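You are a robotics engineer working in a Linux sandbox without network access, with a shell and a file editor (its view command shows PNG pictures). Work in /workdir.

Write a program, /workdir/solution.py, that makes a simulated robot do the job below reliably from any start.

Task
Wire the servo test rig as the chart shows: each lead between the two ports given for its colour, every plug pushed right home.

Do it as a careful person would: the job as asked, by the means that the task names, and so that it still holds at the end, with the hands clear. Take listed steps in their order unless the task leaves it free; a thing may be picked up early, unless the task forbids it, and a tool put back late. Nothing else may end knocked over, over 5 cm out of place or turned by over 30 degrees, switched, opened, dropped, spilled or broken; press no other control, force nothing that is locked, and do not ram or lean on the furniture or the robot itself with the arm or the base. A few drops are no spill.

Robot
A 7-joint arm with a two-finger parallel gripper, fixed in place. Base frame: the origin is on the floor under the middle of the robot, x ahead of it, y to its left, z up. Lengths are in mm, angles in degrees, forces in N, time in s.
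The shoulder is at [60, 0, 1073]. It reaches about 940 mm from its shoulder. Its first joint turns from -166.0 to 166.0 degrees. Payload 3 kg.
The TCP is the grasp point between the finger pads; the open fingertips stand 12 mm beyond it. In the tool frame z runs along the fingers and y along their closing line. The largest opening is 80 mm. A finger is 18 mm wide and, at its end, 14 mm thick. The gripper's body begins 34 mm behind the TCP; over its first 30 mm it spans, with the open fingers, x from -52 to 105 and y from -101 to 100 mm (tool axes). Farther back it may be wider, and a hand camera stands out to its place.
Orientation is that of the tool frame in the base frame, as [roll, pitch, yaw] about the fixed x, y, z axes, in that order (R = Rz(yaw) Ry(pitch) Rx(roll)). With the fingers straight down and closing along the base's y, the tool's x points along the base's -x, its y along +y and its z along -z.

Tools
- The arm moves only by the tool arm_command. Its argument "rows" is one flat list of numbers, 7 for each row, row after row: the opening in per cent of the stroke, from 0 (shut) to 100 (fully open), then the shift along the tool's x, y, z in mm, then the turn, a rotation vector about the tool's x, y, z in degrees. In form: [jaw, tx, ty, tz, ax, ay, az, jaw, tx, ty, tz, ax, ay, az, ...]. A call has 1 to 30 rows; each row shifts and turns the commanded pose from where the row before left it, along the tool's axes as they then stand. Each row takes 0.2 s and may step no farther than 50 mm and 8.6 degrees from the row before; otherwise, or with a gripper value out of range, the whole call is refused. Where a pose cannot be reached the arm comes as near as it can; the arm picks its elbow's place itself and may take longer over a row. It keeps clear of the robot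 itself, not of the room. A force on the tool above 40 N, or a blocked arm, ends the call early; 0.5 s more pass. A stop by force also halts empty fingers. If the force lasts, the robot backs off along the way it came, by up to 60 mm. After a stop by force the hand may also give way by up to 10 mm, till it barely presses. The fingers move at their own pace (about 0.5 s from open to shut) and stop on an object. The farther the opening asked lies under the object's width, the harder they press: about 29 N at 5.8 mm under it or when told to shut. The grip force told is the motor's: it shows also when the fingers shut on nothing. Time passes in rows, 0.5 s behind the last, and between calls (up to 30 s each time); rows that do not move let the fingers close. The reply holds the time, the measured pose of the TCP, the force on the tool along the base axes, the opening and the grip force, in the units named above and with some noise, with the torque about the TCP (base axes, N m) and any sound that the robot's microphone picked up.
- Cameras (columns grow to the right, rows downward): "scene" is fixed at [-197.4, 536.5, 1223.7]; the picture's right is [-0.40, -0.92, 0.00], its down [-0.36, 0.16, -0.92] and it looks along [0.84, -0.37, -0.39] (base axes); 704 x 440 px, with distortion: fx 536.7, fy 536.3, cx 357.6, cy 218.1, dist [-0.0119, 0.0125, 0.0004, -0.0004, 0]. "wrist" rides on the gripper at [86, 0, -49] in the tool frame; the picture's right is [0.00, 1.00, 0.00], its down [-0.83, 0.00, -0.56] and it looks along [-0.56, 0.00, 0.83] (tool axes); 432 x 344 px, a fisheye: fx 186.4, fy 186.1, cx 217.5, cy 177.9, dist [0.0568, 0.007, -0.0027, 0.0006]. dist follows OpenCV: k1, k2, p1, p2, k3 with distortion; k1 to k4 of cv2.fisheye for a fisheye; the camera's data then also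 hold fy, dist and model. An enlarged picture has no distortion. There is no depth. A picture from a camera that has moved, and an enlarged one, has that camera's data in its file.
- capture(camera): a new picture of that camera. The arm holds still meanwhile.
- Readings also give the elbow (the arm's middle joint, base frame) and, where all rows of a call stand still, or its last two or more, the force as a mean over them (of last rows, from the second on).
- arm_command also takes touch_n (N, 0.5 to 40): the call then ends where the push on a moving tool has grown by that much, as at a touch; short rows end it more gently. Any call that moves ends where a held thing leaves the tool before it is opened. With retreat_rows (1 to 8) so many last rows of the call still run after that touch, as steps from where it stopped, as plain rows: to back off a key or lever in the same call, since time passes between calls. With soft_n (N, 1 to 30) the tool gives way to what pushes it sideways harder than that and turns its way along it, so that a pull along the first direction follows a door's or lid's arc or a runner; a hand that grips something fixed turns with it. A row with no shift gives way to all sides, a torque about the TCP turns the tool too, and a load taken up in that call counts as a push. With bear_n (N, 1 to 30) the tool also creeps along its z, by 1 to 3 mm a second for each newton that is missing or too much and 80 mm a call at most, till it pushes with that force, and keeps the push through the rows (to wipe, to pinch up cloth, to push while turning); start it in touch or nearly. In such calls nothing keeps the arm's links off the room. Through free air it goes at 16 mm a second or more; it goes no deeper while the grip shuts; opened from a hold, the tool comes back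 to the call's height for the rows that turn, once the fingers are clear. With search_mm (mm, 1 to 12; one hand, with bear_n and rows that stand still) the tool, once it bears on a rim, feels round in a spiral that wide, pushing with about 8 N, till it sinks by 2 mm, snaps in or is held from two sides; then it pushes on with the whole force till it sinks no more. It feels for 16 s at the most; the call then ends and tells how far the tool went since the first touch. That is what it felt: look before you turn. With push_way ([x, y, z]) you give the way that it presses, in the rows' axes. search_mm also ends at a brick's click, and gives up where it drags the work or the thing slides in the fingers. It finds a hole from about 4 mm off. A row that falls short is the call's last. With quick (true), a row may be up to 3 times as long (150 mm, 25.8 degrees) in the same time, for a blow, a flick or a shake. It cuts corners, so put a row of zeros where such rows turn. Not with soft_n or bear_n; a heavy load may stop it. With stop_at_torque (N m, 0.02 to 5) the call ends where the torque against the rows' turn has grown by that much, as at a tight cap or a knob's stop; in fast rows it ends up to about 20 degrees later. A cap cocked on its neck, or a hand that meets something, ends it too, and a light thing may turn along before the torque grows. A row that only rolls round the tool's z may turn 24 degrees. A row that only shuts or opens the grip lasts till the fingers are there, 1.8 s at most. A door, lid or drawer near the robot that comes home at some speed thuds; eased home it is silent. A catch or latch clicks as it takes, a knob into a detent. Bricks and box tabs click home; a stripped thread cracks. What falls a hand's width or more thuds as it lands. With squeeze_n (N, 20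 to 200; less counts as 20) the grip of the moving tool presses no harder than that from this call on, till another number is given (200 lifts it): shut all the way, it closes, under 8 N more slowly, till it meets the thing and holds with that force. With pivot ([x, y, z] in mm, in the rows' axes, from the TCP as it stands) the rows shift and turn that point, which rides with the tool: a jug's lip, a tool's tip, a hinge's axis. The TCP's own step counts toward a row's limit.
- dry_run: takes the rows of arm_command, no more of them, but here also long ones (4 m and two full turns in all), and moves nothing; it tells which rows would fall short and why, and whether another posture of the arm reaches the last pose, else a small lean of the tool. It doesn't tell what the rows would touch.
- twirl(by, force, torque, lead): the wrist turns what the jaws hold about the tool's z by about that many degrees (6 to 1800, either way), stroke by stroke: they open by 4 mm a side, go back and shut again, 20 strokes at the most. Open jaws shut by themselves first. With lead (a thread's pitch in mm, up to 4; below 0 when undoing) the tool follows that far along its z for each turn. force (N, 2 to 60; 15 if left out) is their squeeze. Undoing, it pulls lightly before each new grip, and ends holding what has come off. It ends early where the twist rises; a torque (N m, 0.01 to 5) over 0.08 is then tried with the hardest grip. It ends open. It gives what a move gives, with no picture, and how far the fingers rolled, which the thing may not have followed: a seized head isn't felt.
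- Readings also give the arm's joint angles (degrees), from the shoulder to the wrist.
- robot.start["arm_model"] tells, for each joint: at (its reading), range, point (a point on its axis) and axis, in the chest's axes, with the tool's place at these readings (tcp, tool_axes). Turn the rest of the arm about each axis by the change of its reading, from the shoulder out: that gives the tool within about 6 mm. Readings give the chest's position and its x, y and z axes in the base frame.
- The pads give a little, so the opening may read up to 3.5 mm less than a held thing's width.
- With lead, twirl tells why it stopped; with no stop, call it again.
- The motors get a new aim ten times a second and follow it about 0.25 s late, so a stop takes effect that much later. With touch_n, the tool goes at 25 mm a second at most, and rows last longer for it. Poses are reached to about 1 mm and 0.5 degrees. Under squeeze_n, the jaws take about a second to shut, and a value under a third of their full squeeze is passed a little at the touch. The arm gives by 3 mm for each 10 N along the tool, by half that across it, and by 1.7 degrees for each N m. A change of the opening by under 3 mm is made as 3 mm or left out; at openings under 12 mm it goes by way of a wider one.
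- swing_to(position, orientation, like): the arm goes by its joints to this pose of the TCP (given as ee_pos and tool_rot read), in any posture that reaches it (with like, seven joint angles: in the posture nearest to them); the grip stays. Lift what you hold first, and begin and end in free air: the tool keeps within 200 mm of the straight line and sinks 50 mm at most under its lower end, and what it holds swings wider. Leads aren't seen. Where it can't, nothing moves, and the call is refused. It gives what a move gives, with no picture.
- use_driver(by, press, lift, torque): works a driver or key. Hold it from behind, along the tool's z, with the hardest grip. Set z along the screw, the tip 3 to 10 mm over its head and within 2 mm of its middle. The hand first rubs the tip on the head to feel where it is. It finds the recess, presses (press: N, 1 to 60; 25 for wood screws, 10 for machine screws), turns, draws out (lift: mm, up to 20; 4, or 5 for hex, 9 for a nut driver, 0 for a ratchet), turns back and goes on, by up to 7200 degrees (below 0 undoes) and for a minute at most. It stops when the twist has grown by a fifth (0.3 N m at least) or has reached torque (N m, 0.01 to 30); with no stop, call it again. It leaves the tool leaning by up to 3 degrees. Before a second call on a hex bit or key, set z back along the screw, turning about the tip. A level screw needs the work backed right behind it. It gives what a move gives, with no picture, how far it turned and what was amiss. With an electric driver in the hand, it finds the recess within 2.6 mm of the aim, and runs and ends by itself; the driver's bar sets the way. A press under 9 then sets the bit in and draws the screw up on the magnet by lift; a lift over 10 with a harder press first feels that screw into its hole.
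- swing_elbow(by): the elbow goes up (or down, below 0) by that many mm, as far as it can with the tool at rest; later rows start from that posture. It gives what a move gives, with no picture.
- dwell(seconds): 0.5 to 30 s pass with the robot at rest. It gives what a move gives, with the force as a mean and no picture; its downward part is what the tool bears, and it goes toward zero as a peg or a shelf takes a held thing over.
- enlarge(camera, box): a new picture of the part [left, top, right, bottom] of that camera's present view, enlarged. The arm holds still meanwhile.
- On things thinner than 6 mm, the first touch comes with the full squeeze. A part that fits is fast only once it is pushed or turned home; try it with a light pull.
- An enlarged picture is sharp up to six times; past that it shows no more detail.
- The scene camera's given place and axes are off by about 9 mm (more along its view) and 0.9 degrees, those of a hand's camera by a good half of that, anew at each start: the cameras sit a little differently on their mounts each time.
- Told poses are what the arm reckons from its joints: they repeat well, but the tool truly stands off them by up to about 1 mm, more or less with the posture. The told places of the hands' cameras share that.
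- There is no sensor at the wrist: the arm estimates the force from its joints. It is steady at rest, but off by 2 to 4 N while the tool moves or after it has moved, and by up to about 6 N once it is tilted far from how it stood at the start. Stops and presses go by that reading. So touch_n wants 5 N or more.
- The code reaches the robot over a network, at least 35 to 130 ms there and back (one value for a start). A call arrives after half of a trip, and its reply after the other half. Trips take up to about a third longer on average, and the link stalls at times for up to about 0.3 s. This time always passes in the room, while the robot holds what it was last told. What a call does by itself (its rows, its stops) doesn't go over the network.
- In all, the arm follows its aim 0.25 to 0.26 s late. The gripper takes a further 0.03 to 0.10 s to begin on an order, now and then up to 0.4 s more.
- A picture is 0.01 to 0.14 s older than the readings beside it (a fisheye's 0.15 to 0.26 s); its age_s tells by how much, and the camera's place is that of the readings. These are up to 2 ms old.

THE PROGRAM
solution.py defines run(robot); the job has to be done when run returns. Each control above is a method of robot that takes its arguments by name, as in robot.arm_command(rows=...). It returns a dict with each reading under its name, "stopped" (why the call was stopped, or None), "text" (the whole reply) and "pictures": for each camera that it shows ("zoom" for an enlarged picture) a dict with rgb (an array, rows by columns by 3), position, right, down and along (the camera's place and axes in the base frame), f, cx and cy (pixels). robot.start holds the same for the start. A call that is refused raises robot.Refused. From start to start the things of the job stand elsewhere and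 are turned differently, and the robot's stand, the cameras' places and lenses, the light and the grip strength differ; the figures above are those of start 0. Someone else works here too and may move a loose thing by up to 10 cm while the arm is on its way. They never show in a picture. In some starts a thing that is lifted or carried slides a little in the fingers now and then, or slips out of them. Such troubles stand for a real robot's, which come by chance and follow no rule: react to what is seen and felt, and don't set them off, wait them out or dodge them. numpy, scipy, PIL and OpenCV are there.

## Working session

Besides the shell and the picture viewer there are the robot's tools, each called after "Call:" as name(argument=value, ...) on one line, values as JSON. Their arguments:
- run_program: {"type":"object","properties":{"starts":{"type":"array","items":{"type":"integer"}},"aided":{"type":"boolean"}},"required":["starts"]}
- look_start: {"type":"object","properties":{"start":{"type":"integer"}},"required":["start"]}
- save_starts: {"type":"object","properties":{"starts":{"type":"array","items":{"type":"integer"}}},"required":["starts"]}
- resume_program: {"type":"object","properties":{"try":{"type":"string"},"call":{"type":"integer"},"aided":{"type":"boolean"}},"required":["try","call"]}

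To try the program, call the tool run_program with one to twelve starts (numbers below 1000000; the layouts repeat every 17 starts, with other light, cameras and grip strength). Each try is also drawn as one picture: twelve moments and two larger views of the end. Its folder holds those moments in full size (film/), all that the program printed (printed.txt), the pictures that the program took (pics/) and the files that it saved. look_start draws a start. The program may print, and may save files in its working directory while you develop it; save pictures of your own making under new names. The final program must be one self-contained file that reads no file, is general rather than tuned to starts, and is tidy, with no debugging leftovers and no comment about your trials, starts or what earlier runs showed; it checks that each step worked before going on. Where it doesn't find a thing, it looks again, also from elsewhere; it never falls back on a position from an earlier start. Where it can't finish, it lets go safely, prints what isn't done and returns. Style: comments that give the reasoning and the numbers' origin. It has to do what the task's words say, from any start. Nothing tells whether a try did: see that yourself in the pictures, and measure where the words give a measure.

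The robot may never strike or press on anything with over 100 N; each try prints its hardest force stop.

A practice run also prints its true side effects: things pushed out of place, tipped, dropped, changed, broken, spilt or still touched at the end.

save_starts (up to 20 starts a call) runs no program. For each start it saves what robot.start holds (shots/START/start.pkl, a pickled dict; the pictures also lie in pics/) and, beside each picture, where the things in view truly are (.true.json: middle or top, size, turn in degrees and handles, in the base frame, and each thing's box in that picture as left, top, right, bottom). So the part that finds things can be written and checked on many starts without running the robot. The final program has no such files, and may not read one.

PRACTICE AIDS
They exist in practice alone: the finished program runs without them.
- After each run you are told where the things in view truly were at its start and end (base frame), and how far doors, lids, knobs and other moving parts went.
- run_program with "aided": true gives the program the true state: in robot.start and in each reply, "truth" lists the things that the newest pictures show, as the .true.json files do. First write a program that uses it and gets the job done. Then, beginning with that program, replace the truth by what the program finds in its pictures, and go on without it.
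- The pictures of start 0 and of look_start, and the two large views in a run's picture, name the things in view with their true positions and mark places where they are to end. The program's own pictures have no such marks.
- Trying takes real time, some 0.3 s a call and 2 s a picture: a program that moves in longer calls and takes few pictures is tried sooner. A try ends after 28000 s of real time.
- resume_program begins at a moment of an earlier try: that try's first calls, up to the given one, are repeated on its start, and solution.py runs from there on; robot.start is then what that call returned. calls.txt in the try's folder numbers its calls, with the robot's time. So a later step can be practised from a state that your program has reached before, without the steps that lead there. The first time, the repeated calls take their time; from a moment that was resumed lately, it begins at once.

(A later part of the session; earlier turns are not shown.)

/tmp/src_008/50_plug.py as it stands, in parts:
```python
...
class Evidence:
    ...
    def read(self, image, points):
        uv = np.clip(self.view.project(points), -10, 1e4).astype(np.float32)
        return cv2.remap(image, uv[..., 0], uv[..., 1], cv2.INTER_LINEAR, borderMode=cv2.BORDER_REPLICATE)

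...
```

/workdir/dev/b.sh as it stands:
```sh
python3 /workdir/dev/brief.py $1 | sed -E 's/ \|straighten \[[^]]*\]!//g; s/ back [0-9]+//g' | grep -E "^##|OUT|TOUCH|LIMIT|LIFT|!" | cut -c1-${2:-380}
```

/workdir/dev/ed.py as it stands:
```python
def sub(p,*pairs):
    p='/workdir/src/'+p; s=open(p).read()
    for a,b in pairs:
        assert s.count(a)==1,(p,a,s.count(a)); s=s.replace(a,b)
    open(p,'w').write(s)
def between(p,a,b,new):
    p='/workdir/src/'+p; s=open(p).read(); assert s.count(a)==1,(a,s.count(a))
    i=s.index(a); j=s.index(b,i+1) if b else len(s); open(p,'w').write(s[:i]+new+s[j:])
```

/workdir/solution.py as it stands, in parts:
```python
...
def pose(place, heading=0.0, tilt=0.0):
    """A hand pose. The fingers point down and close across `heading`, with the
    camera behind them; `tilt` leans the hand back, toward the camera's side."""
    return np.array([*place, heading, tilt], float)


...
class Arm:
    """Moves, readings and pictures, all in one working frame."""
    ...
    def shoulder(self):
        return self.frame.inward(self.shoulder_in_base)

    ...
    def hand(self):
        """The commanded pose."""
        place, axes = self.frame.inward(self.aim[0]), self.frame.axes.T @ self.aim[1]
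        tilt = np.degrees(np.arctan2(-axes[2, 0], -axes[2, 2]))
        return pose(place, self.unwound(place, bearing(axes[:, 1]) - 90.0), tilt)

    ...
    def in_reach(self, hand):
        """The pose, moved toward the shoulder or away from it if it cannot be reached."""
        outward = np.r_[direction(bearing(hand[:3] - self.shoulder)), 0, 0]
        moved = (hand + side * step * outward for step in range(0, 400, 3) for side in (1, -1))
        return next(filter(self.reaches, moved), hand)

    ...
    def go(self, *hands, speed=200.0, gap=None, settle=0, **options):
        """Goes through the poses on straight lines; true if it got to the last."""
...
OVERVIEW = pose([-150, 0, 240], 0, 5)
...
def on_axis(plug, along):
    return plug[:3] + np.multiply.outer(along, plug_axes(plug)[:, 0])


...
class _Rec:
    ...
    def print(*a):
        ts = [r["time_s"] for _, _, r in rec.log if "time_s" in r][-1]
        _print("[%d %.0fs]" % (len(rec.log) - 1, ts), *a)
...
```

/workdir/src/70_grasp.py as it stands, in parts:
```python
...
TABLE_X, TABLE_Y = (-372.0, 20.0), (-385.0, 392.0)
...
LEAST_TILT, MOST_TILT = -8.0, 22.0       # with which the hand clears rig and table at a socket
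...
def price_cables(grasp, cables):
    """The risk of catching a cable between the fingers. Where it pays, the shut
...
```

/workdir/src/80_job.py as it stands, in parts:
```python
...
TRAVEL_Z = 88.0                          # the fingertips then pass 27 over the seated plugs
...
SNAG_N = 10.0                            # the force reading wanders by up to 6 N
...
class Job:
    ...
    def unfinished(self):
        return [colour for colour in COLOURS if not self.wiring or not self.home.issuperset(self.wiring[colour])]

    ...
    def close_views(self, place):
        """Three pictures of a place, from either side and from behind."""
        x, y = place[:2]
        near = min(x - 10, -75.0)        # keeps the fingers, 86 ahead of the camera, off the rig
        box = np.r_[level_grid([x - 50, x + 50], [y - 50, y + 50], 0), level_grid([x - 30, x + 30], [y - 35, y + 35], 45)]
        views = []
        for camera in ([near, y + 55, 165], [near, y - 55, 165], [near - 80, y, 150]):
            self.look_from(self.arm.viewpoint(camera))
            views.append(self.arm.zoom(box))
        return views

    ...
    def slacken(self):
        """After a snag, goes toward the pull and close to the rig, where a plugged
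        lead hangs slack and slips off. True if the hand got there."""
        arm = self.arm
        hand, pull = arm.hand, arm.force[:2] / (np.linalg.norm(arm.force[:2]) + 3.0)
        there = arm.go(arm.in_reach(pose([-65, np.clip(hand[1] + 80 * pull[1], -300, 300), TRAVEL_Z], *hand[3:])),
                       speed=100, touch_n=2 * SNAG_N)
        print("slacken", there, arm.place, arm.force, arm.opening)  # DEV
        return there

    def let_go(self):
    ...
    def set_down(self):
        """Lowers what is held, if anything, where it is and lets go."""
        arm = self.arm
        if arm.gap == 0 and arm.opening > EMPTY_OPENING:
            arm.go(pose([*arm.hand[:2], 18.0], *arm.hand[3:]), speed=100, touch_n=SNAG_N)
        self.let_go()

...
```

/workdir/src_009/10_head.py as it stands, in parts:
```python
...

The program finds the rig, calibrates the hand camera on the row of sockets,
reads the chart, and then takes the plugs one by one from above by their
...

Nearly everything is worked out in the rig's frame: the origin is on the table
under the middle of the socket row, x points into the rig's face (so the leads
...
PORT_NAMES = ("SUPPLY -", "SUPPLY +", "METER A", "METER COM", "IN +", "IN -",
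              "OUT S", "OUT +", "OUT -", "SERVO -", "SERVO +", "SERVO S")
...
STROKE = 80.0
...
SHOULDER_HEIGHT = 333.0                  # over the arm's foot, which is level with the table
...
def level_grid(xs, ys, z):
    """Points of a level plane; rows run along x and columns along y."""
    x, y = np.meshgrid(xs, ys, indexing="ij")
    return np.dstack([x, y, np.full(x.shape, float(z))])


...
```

```bash
cd /workdir && cat src/60_clutter.py src/70_grasp.py dev/rec.py dev/ed.py mk.sh
```

```text
# ----------------------------------------------------------- seeing cables

def cable_mask(view, colour, scale):
    """Where a picture with `scale` pixels to the mm shows plastic as thin as a cable."""
    image = cv2.resize(plastic_image(view, colour).astype(np.float32), None, fx=0.5, fy=0.5,
                       interpolation=cv2.INTER_AREA)
    thin = cv2.morphologyEx(cv2.GaussianBlur(image, (0, 0), 0.7), cv2.MORPH_TOPHAT, disc(4.5 * scale))
    rgb = cv2.resize(view.rgb, thin.shape[::-1], interpolation=cv2.INTER_AREA) / view.white()
    grey = np.ptp(rgb, axis=2) < 0.25 * rgb.max(2) + 8
    mask = ((thin > (2.5 if colour == "black" else 1.3)) & (grey | (colour in HUES))).astype(np.float32)
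    # The blur allows for pictures that disagree by a millimetre.
    return cv2.GaussianBlur(cv2.resize(mask, view.rgb.shape[1::-1]), (0, 0), 1.2 * scale)


def behind_plug(view, plug, points):
    """Which points lie in line with the plug, as the camera sees them."""
    local, eye = (points - plug[:3]) @ plug_axes(plug), (view.place - plug[:3]) @ plug_axes(plug)
    rays = unit(local - eye)
    depths = np.linalg.norm(eye) + np.arange(-36, 37, 2.0)
    return plug_distance(eye + depths[:, None, None] * rays).min(0) < 2.0


def cables_near(views, middle, plugs):
    """Points on the middle lines of the cables round a place, by colour: those
    where all pictures show a cable of that colour. `plugs` holds the known
    (colour, pose) pairs, whose own plastic is left out."""
    span, heights = np.arange(-48, 48.1, 1.5), np.arange(0.3, 66, 1.5)
    grid = np.stack([level_grid(middle[0] + span, middle[1] + span, z) for z in heights])
    pixels = [np.clip(view.project(grid), -10, 1e4).astype(np.float32).reshape(-1, len(span), 2) for view in views]
    found = {}
    for colour in COLOURS:
        votes = np.array([cv2.remap(cable_mask(view, colour, view.focal[0] / np.linalg.norm(view.place - middle)),
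                                    uv, None, cv2.INTER_LINEAR).reshape(grid.shape[:3])
                          for view, uv in zip(views, pixels)])
        # The lines of sight cross at a slant, so a cable is smeared up and down.
        agreed = votes.prod(0)
        crest = agreed >= 0.93 * ndimage.maximum_filter(agreed, (13, 3, 3))
        points = grid[crest & (votes.min(0) > 0.4) & (grid[..., 0] < -8)]
        for plug_colour, plug in plugs:
            points = points[plug_distance((points - plug[:3]) @ plug_axes(plug)) > 0.8]
            if plug_colour == colour:
                points = points[sum(behind_plug(view, plug, points) for view in views) < 2]
        # A cable goes on; a few points by themselves are a chance match.
        points = points[(np.linalg.norm(points[:, None] - points, axis=2) < 9).sum(1) > 3]
        found[colour] = points
    return found


# --------------------------------------------------------- planning a grasp

FINGER_WIDTH, FINGER_THICKNESS = 18.0, 14.0
TABLE_X, TABLE_Y = (-372.0, 20.0), (-385.0, 392.0)


def hand_boxes(gap):
    """The hand as boxes in the tool's axes (lower and upper corners): the two
    fingertips, their thicker roots, the body, its plug block and the camera."""
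    inner, outer = gap / 2, gap / 2 + FINGER_THICKNESS
    return np.array([[[-9, inner, -6], [9, outer, 12]], [[-9, -outer, -6], [9, -inner, 12]],
                     [[-10, inner, -34], [10, outer + 11, -6]], [[-10, -outer - 11, -34], [10, -inner, -6]],
                     [[-20, -102, -130], [20, 102, -34]], [[-52, -23, -130], [0, 23, -48]],
                     [[55, -23, -100], [105, 23, -41]]], float)


def box_clearance(points, boxes):
    """Each point's distance from the nearest box."""
    return box_distance(points[..., None, :] - boxes.mean(1), np.ptp(boxes, axis=1) / 2).min(-1)


def plug_surface(plug):
    """Points over a plug's body, boot and stiff piece of cable."""
    body = np.array(list(itertools.product(np.linspace(-1, 1, 7), (-1, 0, 1), (-1, 1)))) * BODY
    return np.r_[body, [[-20, 0, 3.5], [-25, 0, 3]]] @ plug_axes(plug).T + plug[:3]


# The upper front edge of the rig, and the ends of its top.
RIG_EDGE = np.r_[level_grid([0], np.arange(-RIG_HALF_LENGTH, RIG_HALF_LENGTH + 1, 7), BOX_TOP)[0],
                 level_grid([0], np.arange(-RIG_HALF_LENGTH, RIG_HALF_LENGTH + 1, 7), 55)[0],
                 level_grid([0], np.arange(-RIG_HALF_LENGTH, RIG_HALF_LENGTH + 1, 7), 30)[0],
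                 level_grid(np.arange(0, 101, 7), [-RIG_HALF_LENGTH, RIG_HALF_LENGTH], BOX_TOP).reshape(-1, 3)]


LEAST_TILT, MOST_TILT = -8.0, 22.0       # with which the hand clears rig and table at a socket


class Grasp:
    """One way to take a plug: `along` its axis from the body's middle, turned by
    `askew`, with the lowest corner of the fingertips `floor` over the table."""

    def __init__(self, plug, along, askew, tilt, floor):
        self.along, self.askew, self.floor = along, askew, floor
        self.level_tilt = tilt - plug[4]                 # the hand's, with the plug level
        self.slant = np.clip(self.level_tilt, LEAST_TILT, MOST_TILT) - self.level_tilt     # the plug's, at a socket
        self.contact = on_axis(plug, along)
        self.hand = pose(self.contact, plug[3] + askew, tilt)
        lean, skew = np.radians(abs(tilt)), np.radians(abs(askew))
        overlap = (self.contact[2] - floor - FINGER_WIDTH / 2 * np.sin(lean)) / np.cos(lean)
        self.hand[:3] -= (FINGERTIP - overlap) * tool_axes(self.hand)[:, 2]
        self.by_body = abs(along) < BODY[0] + FINGER_WIDTH / 2
        width = 2 * (np.abs(plug_axes(plug)[:, 1:].T @ direction(plug[3] + 90)) @ BODY[1:] if self.by_body else 3.0)
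        # 3.5 mm a side covers the errors of camera and arm.
        self.gap = width / np.cos(skew) + FINGER_WIDTH * np.tan(skew) + 7.0
        self.sweep = np.zeros(3)         # from how far aside the shut fingers come in
        self.back = np.zeros(3)          # how the plug is drawn out before it is lifted
        self.final = False               # whether it can be pushed home from this grasp
        self.cost = 0.0

    def local(self, points):
        return (points - self.hand[:3]) @ tool_axes(self.hand)

    def at_socket(self, port):
        """The hand's pose with the plug home, and the middle of its pin at the socket's height."""
        drop = (PIN_TIP - PIN_LENGTH / 2 - self.along) * np.sin(np.radians(self.slant))
        return pose(on_axis(seated_plug(port), self.along) + self.hand[:3] - self.contact - [0, 0, drop], 0,
                    self.level_tilt + self.slant)


SWEEPS = [reach * direction(heading) for reach in (22, 32, 42) for heading in range(0, 360, 45)]


def nearness(distances, margin):
    """1 at no distance, falling to 0 at `margin`."""
    return max(1.0 - np.min(distances, initial=margin) / margin, 0.0)


def price_cables(grasp, cables):
    """The risk of catching a cable between the fingers. Where it pays, the shut
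    fingers are to come down aside and push raised cables off the plug first."""
    def risk(points):
        flat = np.r_[grasp.local(points)[:, :2], ((points - grasp.contact) @ turn("z", grasp.hand[3]))[:, :2]]
        return (10.0 * nearness(box_distance(flat, [FINGER_WIDTH / 2, grasp.gap / 2 + CABLE_RADIUS]), 6.0)
                + 1.0 * nearness(box_distance(flat, [FINGER_WIDTH / 2, grasp.gap / 2 + FINGER_THICKNESS]), 3.0))

    cables = cables[cables[:, 2] + CABLE_RADIUS > grasp.floor]
    raised = cables[:, 2] > grasp.contact[2] + BODY[2] - 2.0
    plain, left = risk(cables), risk(cables[~raised])
    if plain - left > 1.5:
        level = turn("z", grasp.hand[3])
        for sweep in SWEEPS:
            flat = ((cables[raised] - grasp.contact) @ level - sweep)[:, :2]
            swept = (left + 1.5 + 0.02 * np.linalg.norm(sweep) + 0.01 * abs(sweep[0])
                     + 6.0 * nearness(box_distance(flat, [FINGER_WIDTH / 2, FINGER_THICKNESS]), 6.0))
            yield swept, level @ sweep
    yield plain, np.zeros(3)


def draw_back(grasp, cables):
    """How far back the plug has to go to come out from under the cables over its front."""
    local = (cables - grasp.contact) @ turn("z", grasp.hand[3])
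    front = PIN_TIP - grasp.along + 6.0
    over = local[(local[:, 0] > 0) & (np.abs(local[:, 1]) < 10) & (local[:, 2] > 0)]
    return front - over[:, 0].min(initial=front)


def plan_grasp(arm, plug, ports, seated, loose, own, foreign, tried):
    """The least risky grasp, or None. One that is not final only serves to lay the plug
    down elsewhere. `loose` holds points on other loose plugs, `own` and `foreign` points
    on cables, and `tried` the hand poses of earlier grasps, which are not to be repeated."""
    fixed = np.concatenate([RIG_EDGE] + [plug_surface(seated_plug(p)) for p in seated])
    fixed = fixed[np.linalg.norm(fixed[:, :2] - plug[:2], axis=1) < 220]
    cables = np.r_[foreign, own[(own[:, 2] > plug[2] + 5) | ((own - plug[:3]) @ direction(plug[3]) > BOOT_END)]]
    # Heights are good to about 2 mm, so what is that low lies on the table.
    cables[cables[:, 2] < 5.5, 2] = CABLE_RADIUS
    farthest = max(ports, key=lambda port: np.linalg.norm(PORTS[port] - arm.shoulder))
    options = []
    for along, askew, tilt, floor in itertools.product((-4, -1, 2, -7, -10, 9, 16, -17, -30, -42),
                                                       (0, 12, -12, 25, -25, 45, -45),
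                                                       (0, 5, 10, 15, 20, -7, -14, -20), (2.0, 4.5)):
        grasp = Grasp(plug, along, askew, tilt, max(floor, on_axis(plug, along)[2] - 6.0))
        home = grasp.at_socket(farthest)
        # Held farther forward, the fingers would meet the panel before the plug is home.
        grasp.final = -10 <= along <= 2 and abs(grasp.slant) < 5 and arm.reaches(home)
        grasp.cost = (0.06 * abs(along + 4) + 0.07 * abs(askew) + 0.02 * abs(home[4] - 1) + 0.3 * (floor - 2)
                      + (0.4 * abs(grasp.slant) if grasp.final else 5.0)
                      + 5.0 * (np.abs(tried - grasp.hand) < [5, 5, 9, 9, 45]).all(1).sum())
        # Shutting askew turns the plug, for which its pin needs room.
        tip = grasp.contact + (PIN_TIP - along) * direction(grasp.hand[3])
        if (grasp.by_body or floor == 2.0) and (askew == 0 or off_rig(tip, 0.15 * abs(askew))):
            options.append(grasp)
    best = None
    for grasp in sorted(options, key=lambda g: g.cost):
        if best and grasp.cost >= best.cost:
            break
        boxes = hand_boxes(grasp.gap)

        def room(shift):
            return box_clearance(grasp.local(fixed - shift), boxes).min(initial=99)

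        clear = min(room([0, 0, rise]) for rise in (0, 12, 24, 36))
        if clear < 2.5 or not (arm.reaches(grasp.hand) and arm.reaches(grasp.hand + [0, 0, 30, 0, 0])):
            continue
        grasp.cost += 2.0 * nearness([clear], 7.0) + 12.0 * nearness(box_clearance(grasp.local(loose), boxes), 2.0)
        risk, grasp.sweep = next((risk, sweep) for risk, sweep in sorted(price_cables(grasp, cables), key=lambda r: r[0])
                                 if not sweep.any() or min(room(sweep + [0, 0, rise]) for rise in (10, 25, 40)) > 2.5)
        grasp.cost += risk
        for length in np.linspace(0, draw_back(grasp, foreign), 6):
            back = -length * direction(grasp.hand[3])
            if min(room(back + [0, 0, rise]) for rise in (3, 18, 36)) < 2.5:
                break
            grasp.back = back
        if not best or grasp.cost < best.cost:
            best = grasp
    return best


# ------------------------------------------------------- planning the order

CABLE_LENGTH = 420.0


def hanging_loop(ports):
    """Where a lead will lie once it is plugged in: a U from socket to socket."""
    left, right = PORT_Y[ports]
    radius, start = (left - right) / 2, SEATED_X + BOOT_END
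    straight = max(CABLE_LENGTH - np.pi * radius, 0) / 2
    angles = np.linspace(0, np.pi, 40)
    bend = np.c_[start - straight - radius * np.sin(angles), (left + right) / 2 + radius * np.cos(angles)]
    return np.r_[[[0, left]], bend, [[0, right]]].astype(np.float32)


def plan_order(wiring, lying):
    """The order of leads in which finished ones hang least over plugs still to be taken."""
    def hindrance(ports, plug):
        depth = cv2.pointPolygonTest(hanging_loop(ports), plug[:2].tolist(), True)
        return (0.6 * (depth > 0) + 2.0 * nearness([abs(depth)], 30.0)
                + 5.0 * nearness(box_distance(plug[:2] - PORTS[ports, :2], [55, 25]), 25.0))

    def total(order):
        # Only one plug of a lead is taken from where it lies, so the easier one counts most.
        plugs = [sum((costs[first, later] for first in order[:i]), np.zeros(len(lying[later])))
                 for i, later in enumerate(order) if lying[later]]
        return sum(cost.min() + 0.3 * cost.max() for cost in plugs)

    costs = {(first, later): np.array([hindrance(wiring[first], plug) for plug in lying[later]])
             for first, later in itertools.permutations(lying, 2)}
    return min(itertools.permutations(lying), key=total)


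# ---------------------------------------------------- planning a place to lie

def free_room(view, shoulder):
    """A function that tells how far points of the table are from any lead, from its
    edge and from the part that is too near for the arm."""
    cell = 2.0
    xs, ys = np.arange(TABLE_X[0], -10, cell), np.arange(*TABLE_Y, cell)
    grid = level_grid(xs, ys, BODY[2])
    free = view.shows(grid, 3) & (np.linalg.norm((grid - shoulder)[..., :2], axis=2) > LEAST_STRETCH + 40)
    for evidence in (Evidence(view, colour) for colour in COLOURS):
        flat = cv2.GaussianBlur(view.sample(grid, evidence.image), (0, 0), 0.6)
        thin = cv2.morphologyEx(flat, cv2.MORPH_TOPHAT, disc(22 / cell)) > 1.5
        labels, _ = ndimage.label(thin, np.ones((3, 3)))
        free &= ~(thin & (np.bincount(labels.ravel())[labels] > 12))
    room = ndimage.distance_transform_edt(np.pad(free, 1))[1:-1, 1:-1] * cell
    note("room", room=room)  # DEV
    return lambda points: ndimage.map_coordinates(room, (points[:, :2] - [xs[0], ys[0]]).T / cell, order=1)


HANG_BACK = 55.0                         # a held plug's cable droops this far behind the TCP
HANG_HEIGHT = 465.0                      # of the TCP when the other plug's pin just touches the table
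STAND_OFF = 40.0                         # behind home, which leaves the pin 23 from the panel
ROOM_WANTED = 55.0                       # round a plug's middle, for the fingers and for error


def plan_layout(room, ports):
    """How to lay out a hanging lead. The free plug lands, and tips over the way the
    hand moves; the cable is paid out from it to a bend and on toward a socket, so
    that it lies in an open curve. Gives (socket, landing place, bend)."""
    length = HANG_HEIGHT - 60.0
    spots = level_grid(np.arange(-330, -90, 10), np.arange(-340, 341, 10), 0).reshape(-1, 3)
    options = []
    for (port, other, side), angle in itertools.product(((*ports, -1), (*ports[::-1], 1)), range(180, 301, 15)):
        way = direction(side * angle)
        end = np.array([SEATED_X - STAND_OFF - HANG_BACK, PORT_Y[port], 0])
        near = spots[np.linalg.norm(end - spots, axis=1) < length - 30]
        run = (length ** 2 - ((end - near) ** 2).sum(1)) / (2 * (length - (end - near) @ way))
        bends, plugs = near + run[:, None] * way, near + PIN_TIP * way
        aside = side * np.cross(unit(end - bends), plugs - bends)[:, 2]
        fit = (run > 110) & (aside > 60) & (bends[:, 0] > TABLE_X[0] + 15) & (bends[:, 0] < -160) & (np.abs(bends[:, 1]) < 365)
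        merit = (np.minimum(room(plugs), ROOM_WANTED) - 1000 * ~fit
                 - 0.05 * np.linalg.norm(plugs - [-170, PORT_Y[other], 0], axis=1) - 0.03 * (angle - 180))
        options.append((merit.max(), port, near[merit.argmax()], bends[merit.argmax()]))
    return max(options, key=lambda option: option[0])[1:]




class _Rec:
    def __init__(s, robot):
        s._r = robot; s.start = robot.start; s.Refused = robot.Refused; s.log = [("start", {}, robot.start)]
    def __getattr__(s, name):
        f = getattr(s._r, name)
        def call(**kw):
            r = f(**kw); s.log.append((name, kw, r)); return r
        return call
_run = run
_print = print
def run(robot):
    import pickle, time, zlib
    global print, note
    rec = _Rec(robot); t = time.time()
    def print(*a):
        ts = [r["time_s"] for _, _, r in rec.log if "time_s" in r][-1]
        _print("[%d %.0fs]" % (len(rec.log) - 1, ts), *a)
    notes = []
    def note(kind, **kw): notes.append((len(rec.log) - 1, kind, pickle.loads(pickle.dumps(kw))))
    np.set_printoptions(precision=1, suppress=True, linewidth=200)
    try:
        _run(rec)
    except Exception:
        import traceback; _print(traceback.format_exc())
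    finally:
        pickle.dump(notes, open("notes.pkl", "wb"))
        pickle.dump(rec.log, open("log.pkl", "wb"))
        _print("real %.0f s, cpu %.0f s, pictures %d" % (time.time() - t, time.process_time(), sum(len(r["pictures"]) for _, _, r in rec.log)))
        _print(" " * 2500 + ".")
def sub(p,*pairs):
    p='/workdir/src/'+p; s=open(p).read()
    for a,b in pairs:
        assert s.count(a)==1,(p,a,s.count(a)); s=s.replace(a,b)
    open(p,'w').write(s)
def between(p,a,b,new):
    p='/workdir/src/'+p; s=open(p).read(); assert s.count(a)==1,(a,s.count(a))
    i=s.index(a); j=s.index(b,i+1) if b else len(s); open(p,'w').write(s[:i]+new+s[j:])
cd /workdir; cat src/*.py dev/rec.py > solution.py; python3 -c "import solution"
```

```bash
cd /workdir && rm -rf src_016 && cp -r src src_016 && cat > /tmp/e.py <<'EOF'
import sys; sys.path.insert(0,'/workdir/dev')
from ed import *
between('10_head.py','The program finds the rig','Nearly everything','''The program finds the rig, calibrates the hand camera on the row of sockets and
reads the chart. Then, lead by lead:

1. It looks over the table for the lead's plugs, measures one in three close
   pictures together with the cables round it, and takes it by its square body.
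2. It lifts the whole lead out of the heap, and lays it down in an open curve
   with the other plug on a free part of the table.
3. It pushes the held plug into its socket till it snaps, and looks whether it
   is home. Then it does the same with the other plug.

A plug that is missed, snagged, lost or moved is looked for afresh. At the end
of each round all twelve sockets are looked at, and what is amiss is done again.

''')
sub('70_grasp.py',
("""    options = []
    for along, askew, tilt, floor in""","""    # Sockets and arm's foot each tell the table's height to a millimetre or so; the higher one is safe.
    table = np.clip(arm.shoulder[2] - SHOULDER_HEIGHT, 0.0, 1.5)
    options = []
    for along, askew, tilt, floor in"""),
("max(floor, on_axis(plug, along)[2] - 6.0)","max(table + floor, on_axis(plug, along)[2] - 6.0)"),
("""        risk, grasp.sweep = next((risk, sweep) for risk, sweep in sorted(price_cables(grasp, cables), key=lambda r: r[0])
                                 if not sweep.any()""","""        ways_in = sorted(price_cables(grasp, cables), key=lambda way: way[0])
        risk, grasp.sweep = next((risk, sweep) for risk, sweep in ways_in
                                 if not sweep.any()"""),
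("""        fit = (run > 110) & (aside > 60) & (bends[:, 0] > TABLE_X[0] + 15) & (bends[:, 0] < -160) & (np.abs(bends[:, 1]) < 365)
""","""        on_table = (bends[:, 0] > TABLE_X[0] + 15) & (bends[:, 0] < -160) & (np.abs(bends[:, 1]) < 365)
        fit = on_table & (run > 110) & (aside > 60)
"""),
("""        self.level_tilt = tilt - plug[4]                 # the hand's, with the plug level
        self.slant = np.clip(self.level_tilt, LEAST_TILT, MOST_TILT) - self.level_tilt     # the plug's, at a socket
""","""        # The hand's tilt with the plug level, and the plug's slant where a socket does not allow that tilt.
        self.level_tilt = tilt - plug[4]
        self.slant = np.clip(self.level_tilt, LEAST_TILT, MOST_TILT) - self.level_tilt
"""),
("""        grasp.cost = (0.06 * abs(along + 4)""","""        # Costs rank the risks: 1 is a slight one, 5 a second grasp, 10 a likely failure.
        grasp.cost = (0.06 * abs(along + 4)"""),
)
sub('80_job.py',
("""        box = np.r_[level_grid([x - 50, x + 50], [y - 50, y + 50], 0), level_grid([x - 30, x + 30], [y - 35, y + 35], 45)]
""","""        box = np.r_[level_grid([x - 50, x + 50], [y - 50, y + 50], 0),
                    level_grid([x - 30, x + 30], [y - 35, y + 35], 45)]
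"""))
between('80_job.py','''

def run(robot):''',None,'''
    def withdraw(self):
        """Leaves the hand empty and clear. Till the chart is read, it has only looked from high up."""
        if self.wiring:
            self.set_down()
            self.arm.go(OVERVIEW, gap=STROKE)

    def report(self):
        for colour in self.unfinished():
            ends = " to ".join(PORT_NAMES[port] for port in self.wiring.get(colour, ()))
            print(f"Not done: the {colour} lead {ends}")
        if not self.unfinished():
            print("All six leads are wired, and every plug is seen to be home.")


def run(robot):
    job = Job(Arm(robot))
    for step in (job.do, job.withdraw):
        try:
            step()
        except (GiveUp, robot.Refused) as reason:
            print("Stopped:", reason)
    job.report()
''')
EOF
python3 /tmp/e.py && cat > fin.sh <<'EOF'
cd /workdir; cat src/*.py | grep -v '# DEV$' > solution.py; python3 -c "import solution"
EOF
sh fin.sh && wc solution.py && awk 'length>120{print FILENAME": "FNR": "length}' solution.py; grep -n "print\|note(\|DEV\|dev_\|truth\|open(" solution.py; python3 - <<'EOF'
import ast,re,collections
src=open('/workdir/solution.py').read(); t=ast.parse(src)
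loads=collections.Counter(n.id for n in ast.walk(t) if isinstance(n,ast.Name) and isinstance(n.ctx,ast.Load))
attrs=collections.Counter(n.attr for n in ast.walk(t) if isinstance(n,ast.Attribute) and isinstance(n.ctx,ast.Load))
for n in ast.walk(t):
    if isinstance(n,(ast.FunctionDef,ast.ClassDef)) and not loads[n.name] and not attrs[n.name]: print('unused def',n.name)
    if isinstance(n,ast.Attribute) and isinstance(n.ctx,ast.Store) and not attrs[n.attr]: print('unused attr',n.attr)
for n in t.body:
    if isinstance(n,ast.Assign):
        for m in ast.walk(n.targets[0]):
            if isinstance(m,ast.Name) and not loads[m.id]: print('unused const',m.id)
import builtins
glob={m.id for n in t.body if isinstance(n,ast.Assign) for m in ast.walk(n.targets[0]) if isinstance(m,ast.Name)}|{n.name for n in t.body if isinstance(n,(ast.FunctionDef,ast.ClassDef))}|{'np','cv2','itertools','ndimage','least_squares','Rotation'}|set(dir(builtins))
fs=[n for n in t.body if isinstance(n,ast.FunctionDef)]+[m for n in t.body if isinstance(n,ast.ClassDef) for m in n.body if isinstance(m,ast.FunctionDef)]
for f in fs:
    st={n.id for n in ast.walk(f) if isinstance(n,ast.Name) and isinstance(n.ctx,ast.Store)}|{a.arg for a in ast.walk(f) if isinstance(a,ast.arg)}|{g.name for g in ast.walk(f) if isinstance(g,ast.FunctionDef) and g is not f}
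    ld={n.id for n in ast.walk(f) if isinstance(n,ast.Name) and isinstance(n.ctx,ast.Load)}
    if st-ld-{'_','self'}: print('unused local',f.name,st-ld-{'_','self'})
    if ld-st-glob: print('undefined',f.name,ld-st-glob)
EOF
```

```text
 1485  9213 74363 solution.py
1473:            print(f"Not done: the {colour} lead {ends}")
1475:            print("All six leads are wired, and every plug is seen to be home.")
1484:            print("Stopped:", reason)
unused def __init__
unused def __init__
unused def __init__
unused def __init__
unused def __init__
unused def __init__
unused attr askew
undefined run {'reason'}
```

```bash
cd /workdir && cat > /tmp/e.py <<'EOF'
import sys; sys.path.insert(0,'/workdir/dev')
from ed import *
sub('70_grasp.py',("        self.along, self.askew, self.floor = along, askew, floor\n","        self.along, self.floor = along, floor\n        self.askew = askew  # DEV\n"))
sub('80_job.py',("""        there = arm.go(arm.in_reach(pose([-65, np.clip(hand[1] + 80 * pull[1], -300, 300), TRAVEL_Z], *hand[3:])),
                       speed=100, touch_n=2 * SNAG_N)
        print("slacken", there, arm.place, arm.force, arm.opening)  # DEV
        return there
""","""        slack = pose([-65, np.clip(hand[1] + 80 * pull[1], -300, 300), TRAVEL_Z], *hand[3:])
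        print("slacken", arm.place, arm.force, arm.opening)  # DEV
        return arm.go(arm.in_reach(slack), speed=100, touch_n=2 * SNAG_N)
"""))
sub('60_clutter.py',("""        points = points[(np.linalg.norm(points[:, None] - points, axis=2) < 9).sum(1) > 3]
        found[colour] = points
""","""        found[colour] = points[(np.linalg.norm(points[:, None] - points, axis=2) < 9).sum(1) > 3]
"""))
EOF
python3 /tmp/e.py && sh fin.sh && md5sum solution.py; ls; ls -d */*016* 2>/dev/null | head -3; d=$(ls -d */*016*/ | head -1); ls $d | head -20
```

```text
b3b304d3d86547fd6b24278c4aa31bfe  solution.py
dev
fin.sh
mk.sh
pics
runs
shots
solution.py
src
src_009
src_016
start0
v
runs/016_start26
runs/016_start31
runs/016_start33
calls.txt
film
film.png
log.pkl
notes.pkl
pics
printed.txt
solution.py
```

```bash
cd /workdir && head -40 runs/016_start26/calls.txt | cut -c1-220; grep -c . runs/016_start45/calls.txt; grep -i "left\|stop" runs/016_start45/calls.txt | head -5 | cut -c1-250
```

```text
1 3.2 s arm_command
2 3.2 s capture
3 6.0 s arm_command
4 6.1 s enlarge
5 8.9 s arm_command
6 8.9 s enlarge
7 11.2 s arm_command
8 11.2 s enlarge
9 13.4 s arm_command
10 13.5 s enlarge
11 16.3 s arm_command
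12 16.4 s enlarge
13 19.0 s arm_command
14 19.1 s enlarge
15 19.1 s enlarge
16 21.7 s arm_command
17 21.8 s enlarge
18 29.3 s arm_command
19 29.4 s enlarge
20 37.0 s arm_command
21 37.1 s enlarge
22 44.5 s arm_command
23 44.5 s enlarge
24 46.3 s arm_command
25 46.4 s enlarge
26 48.1 s arm_command
27 48.2 s enlarge
28 54.3 s arm_command
29 55.6 s arm_command
30 57.2 s arm_command
31 58.2 s arm_command
32 62.1 s arm_command
33 80.9 s arm_command
34 81.8 s arm_command
35 81.9 s enlarge
36 86.3 s arm_command
37 92.4 s arm_command
38 107.6 s arm_command
39 107.6 s enlarge
40 111.0 s arm_command
538
```

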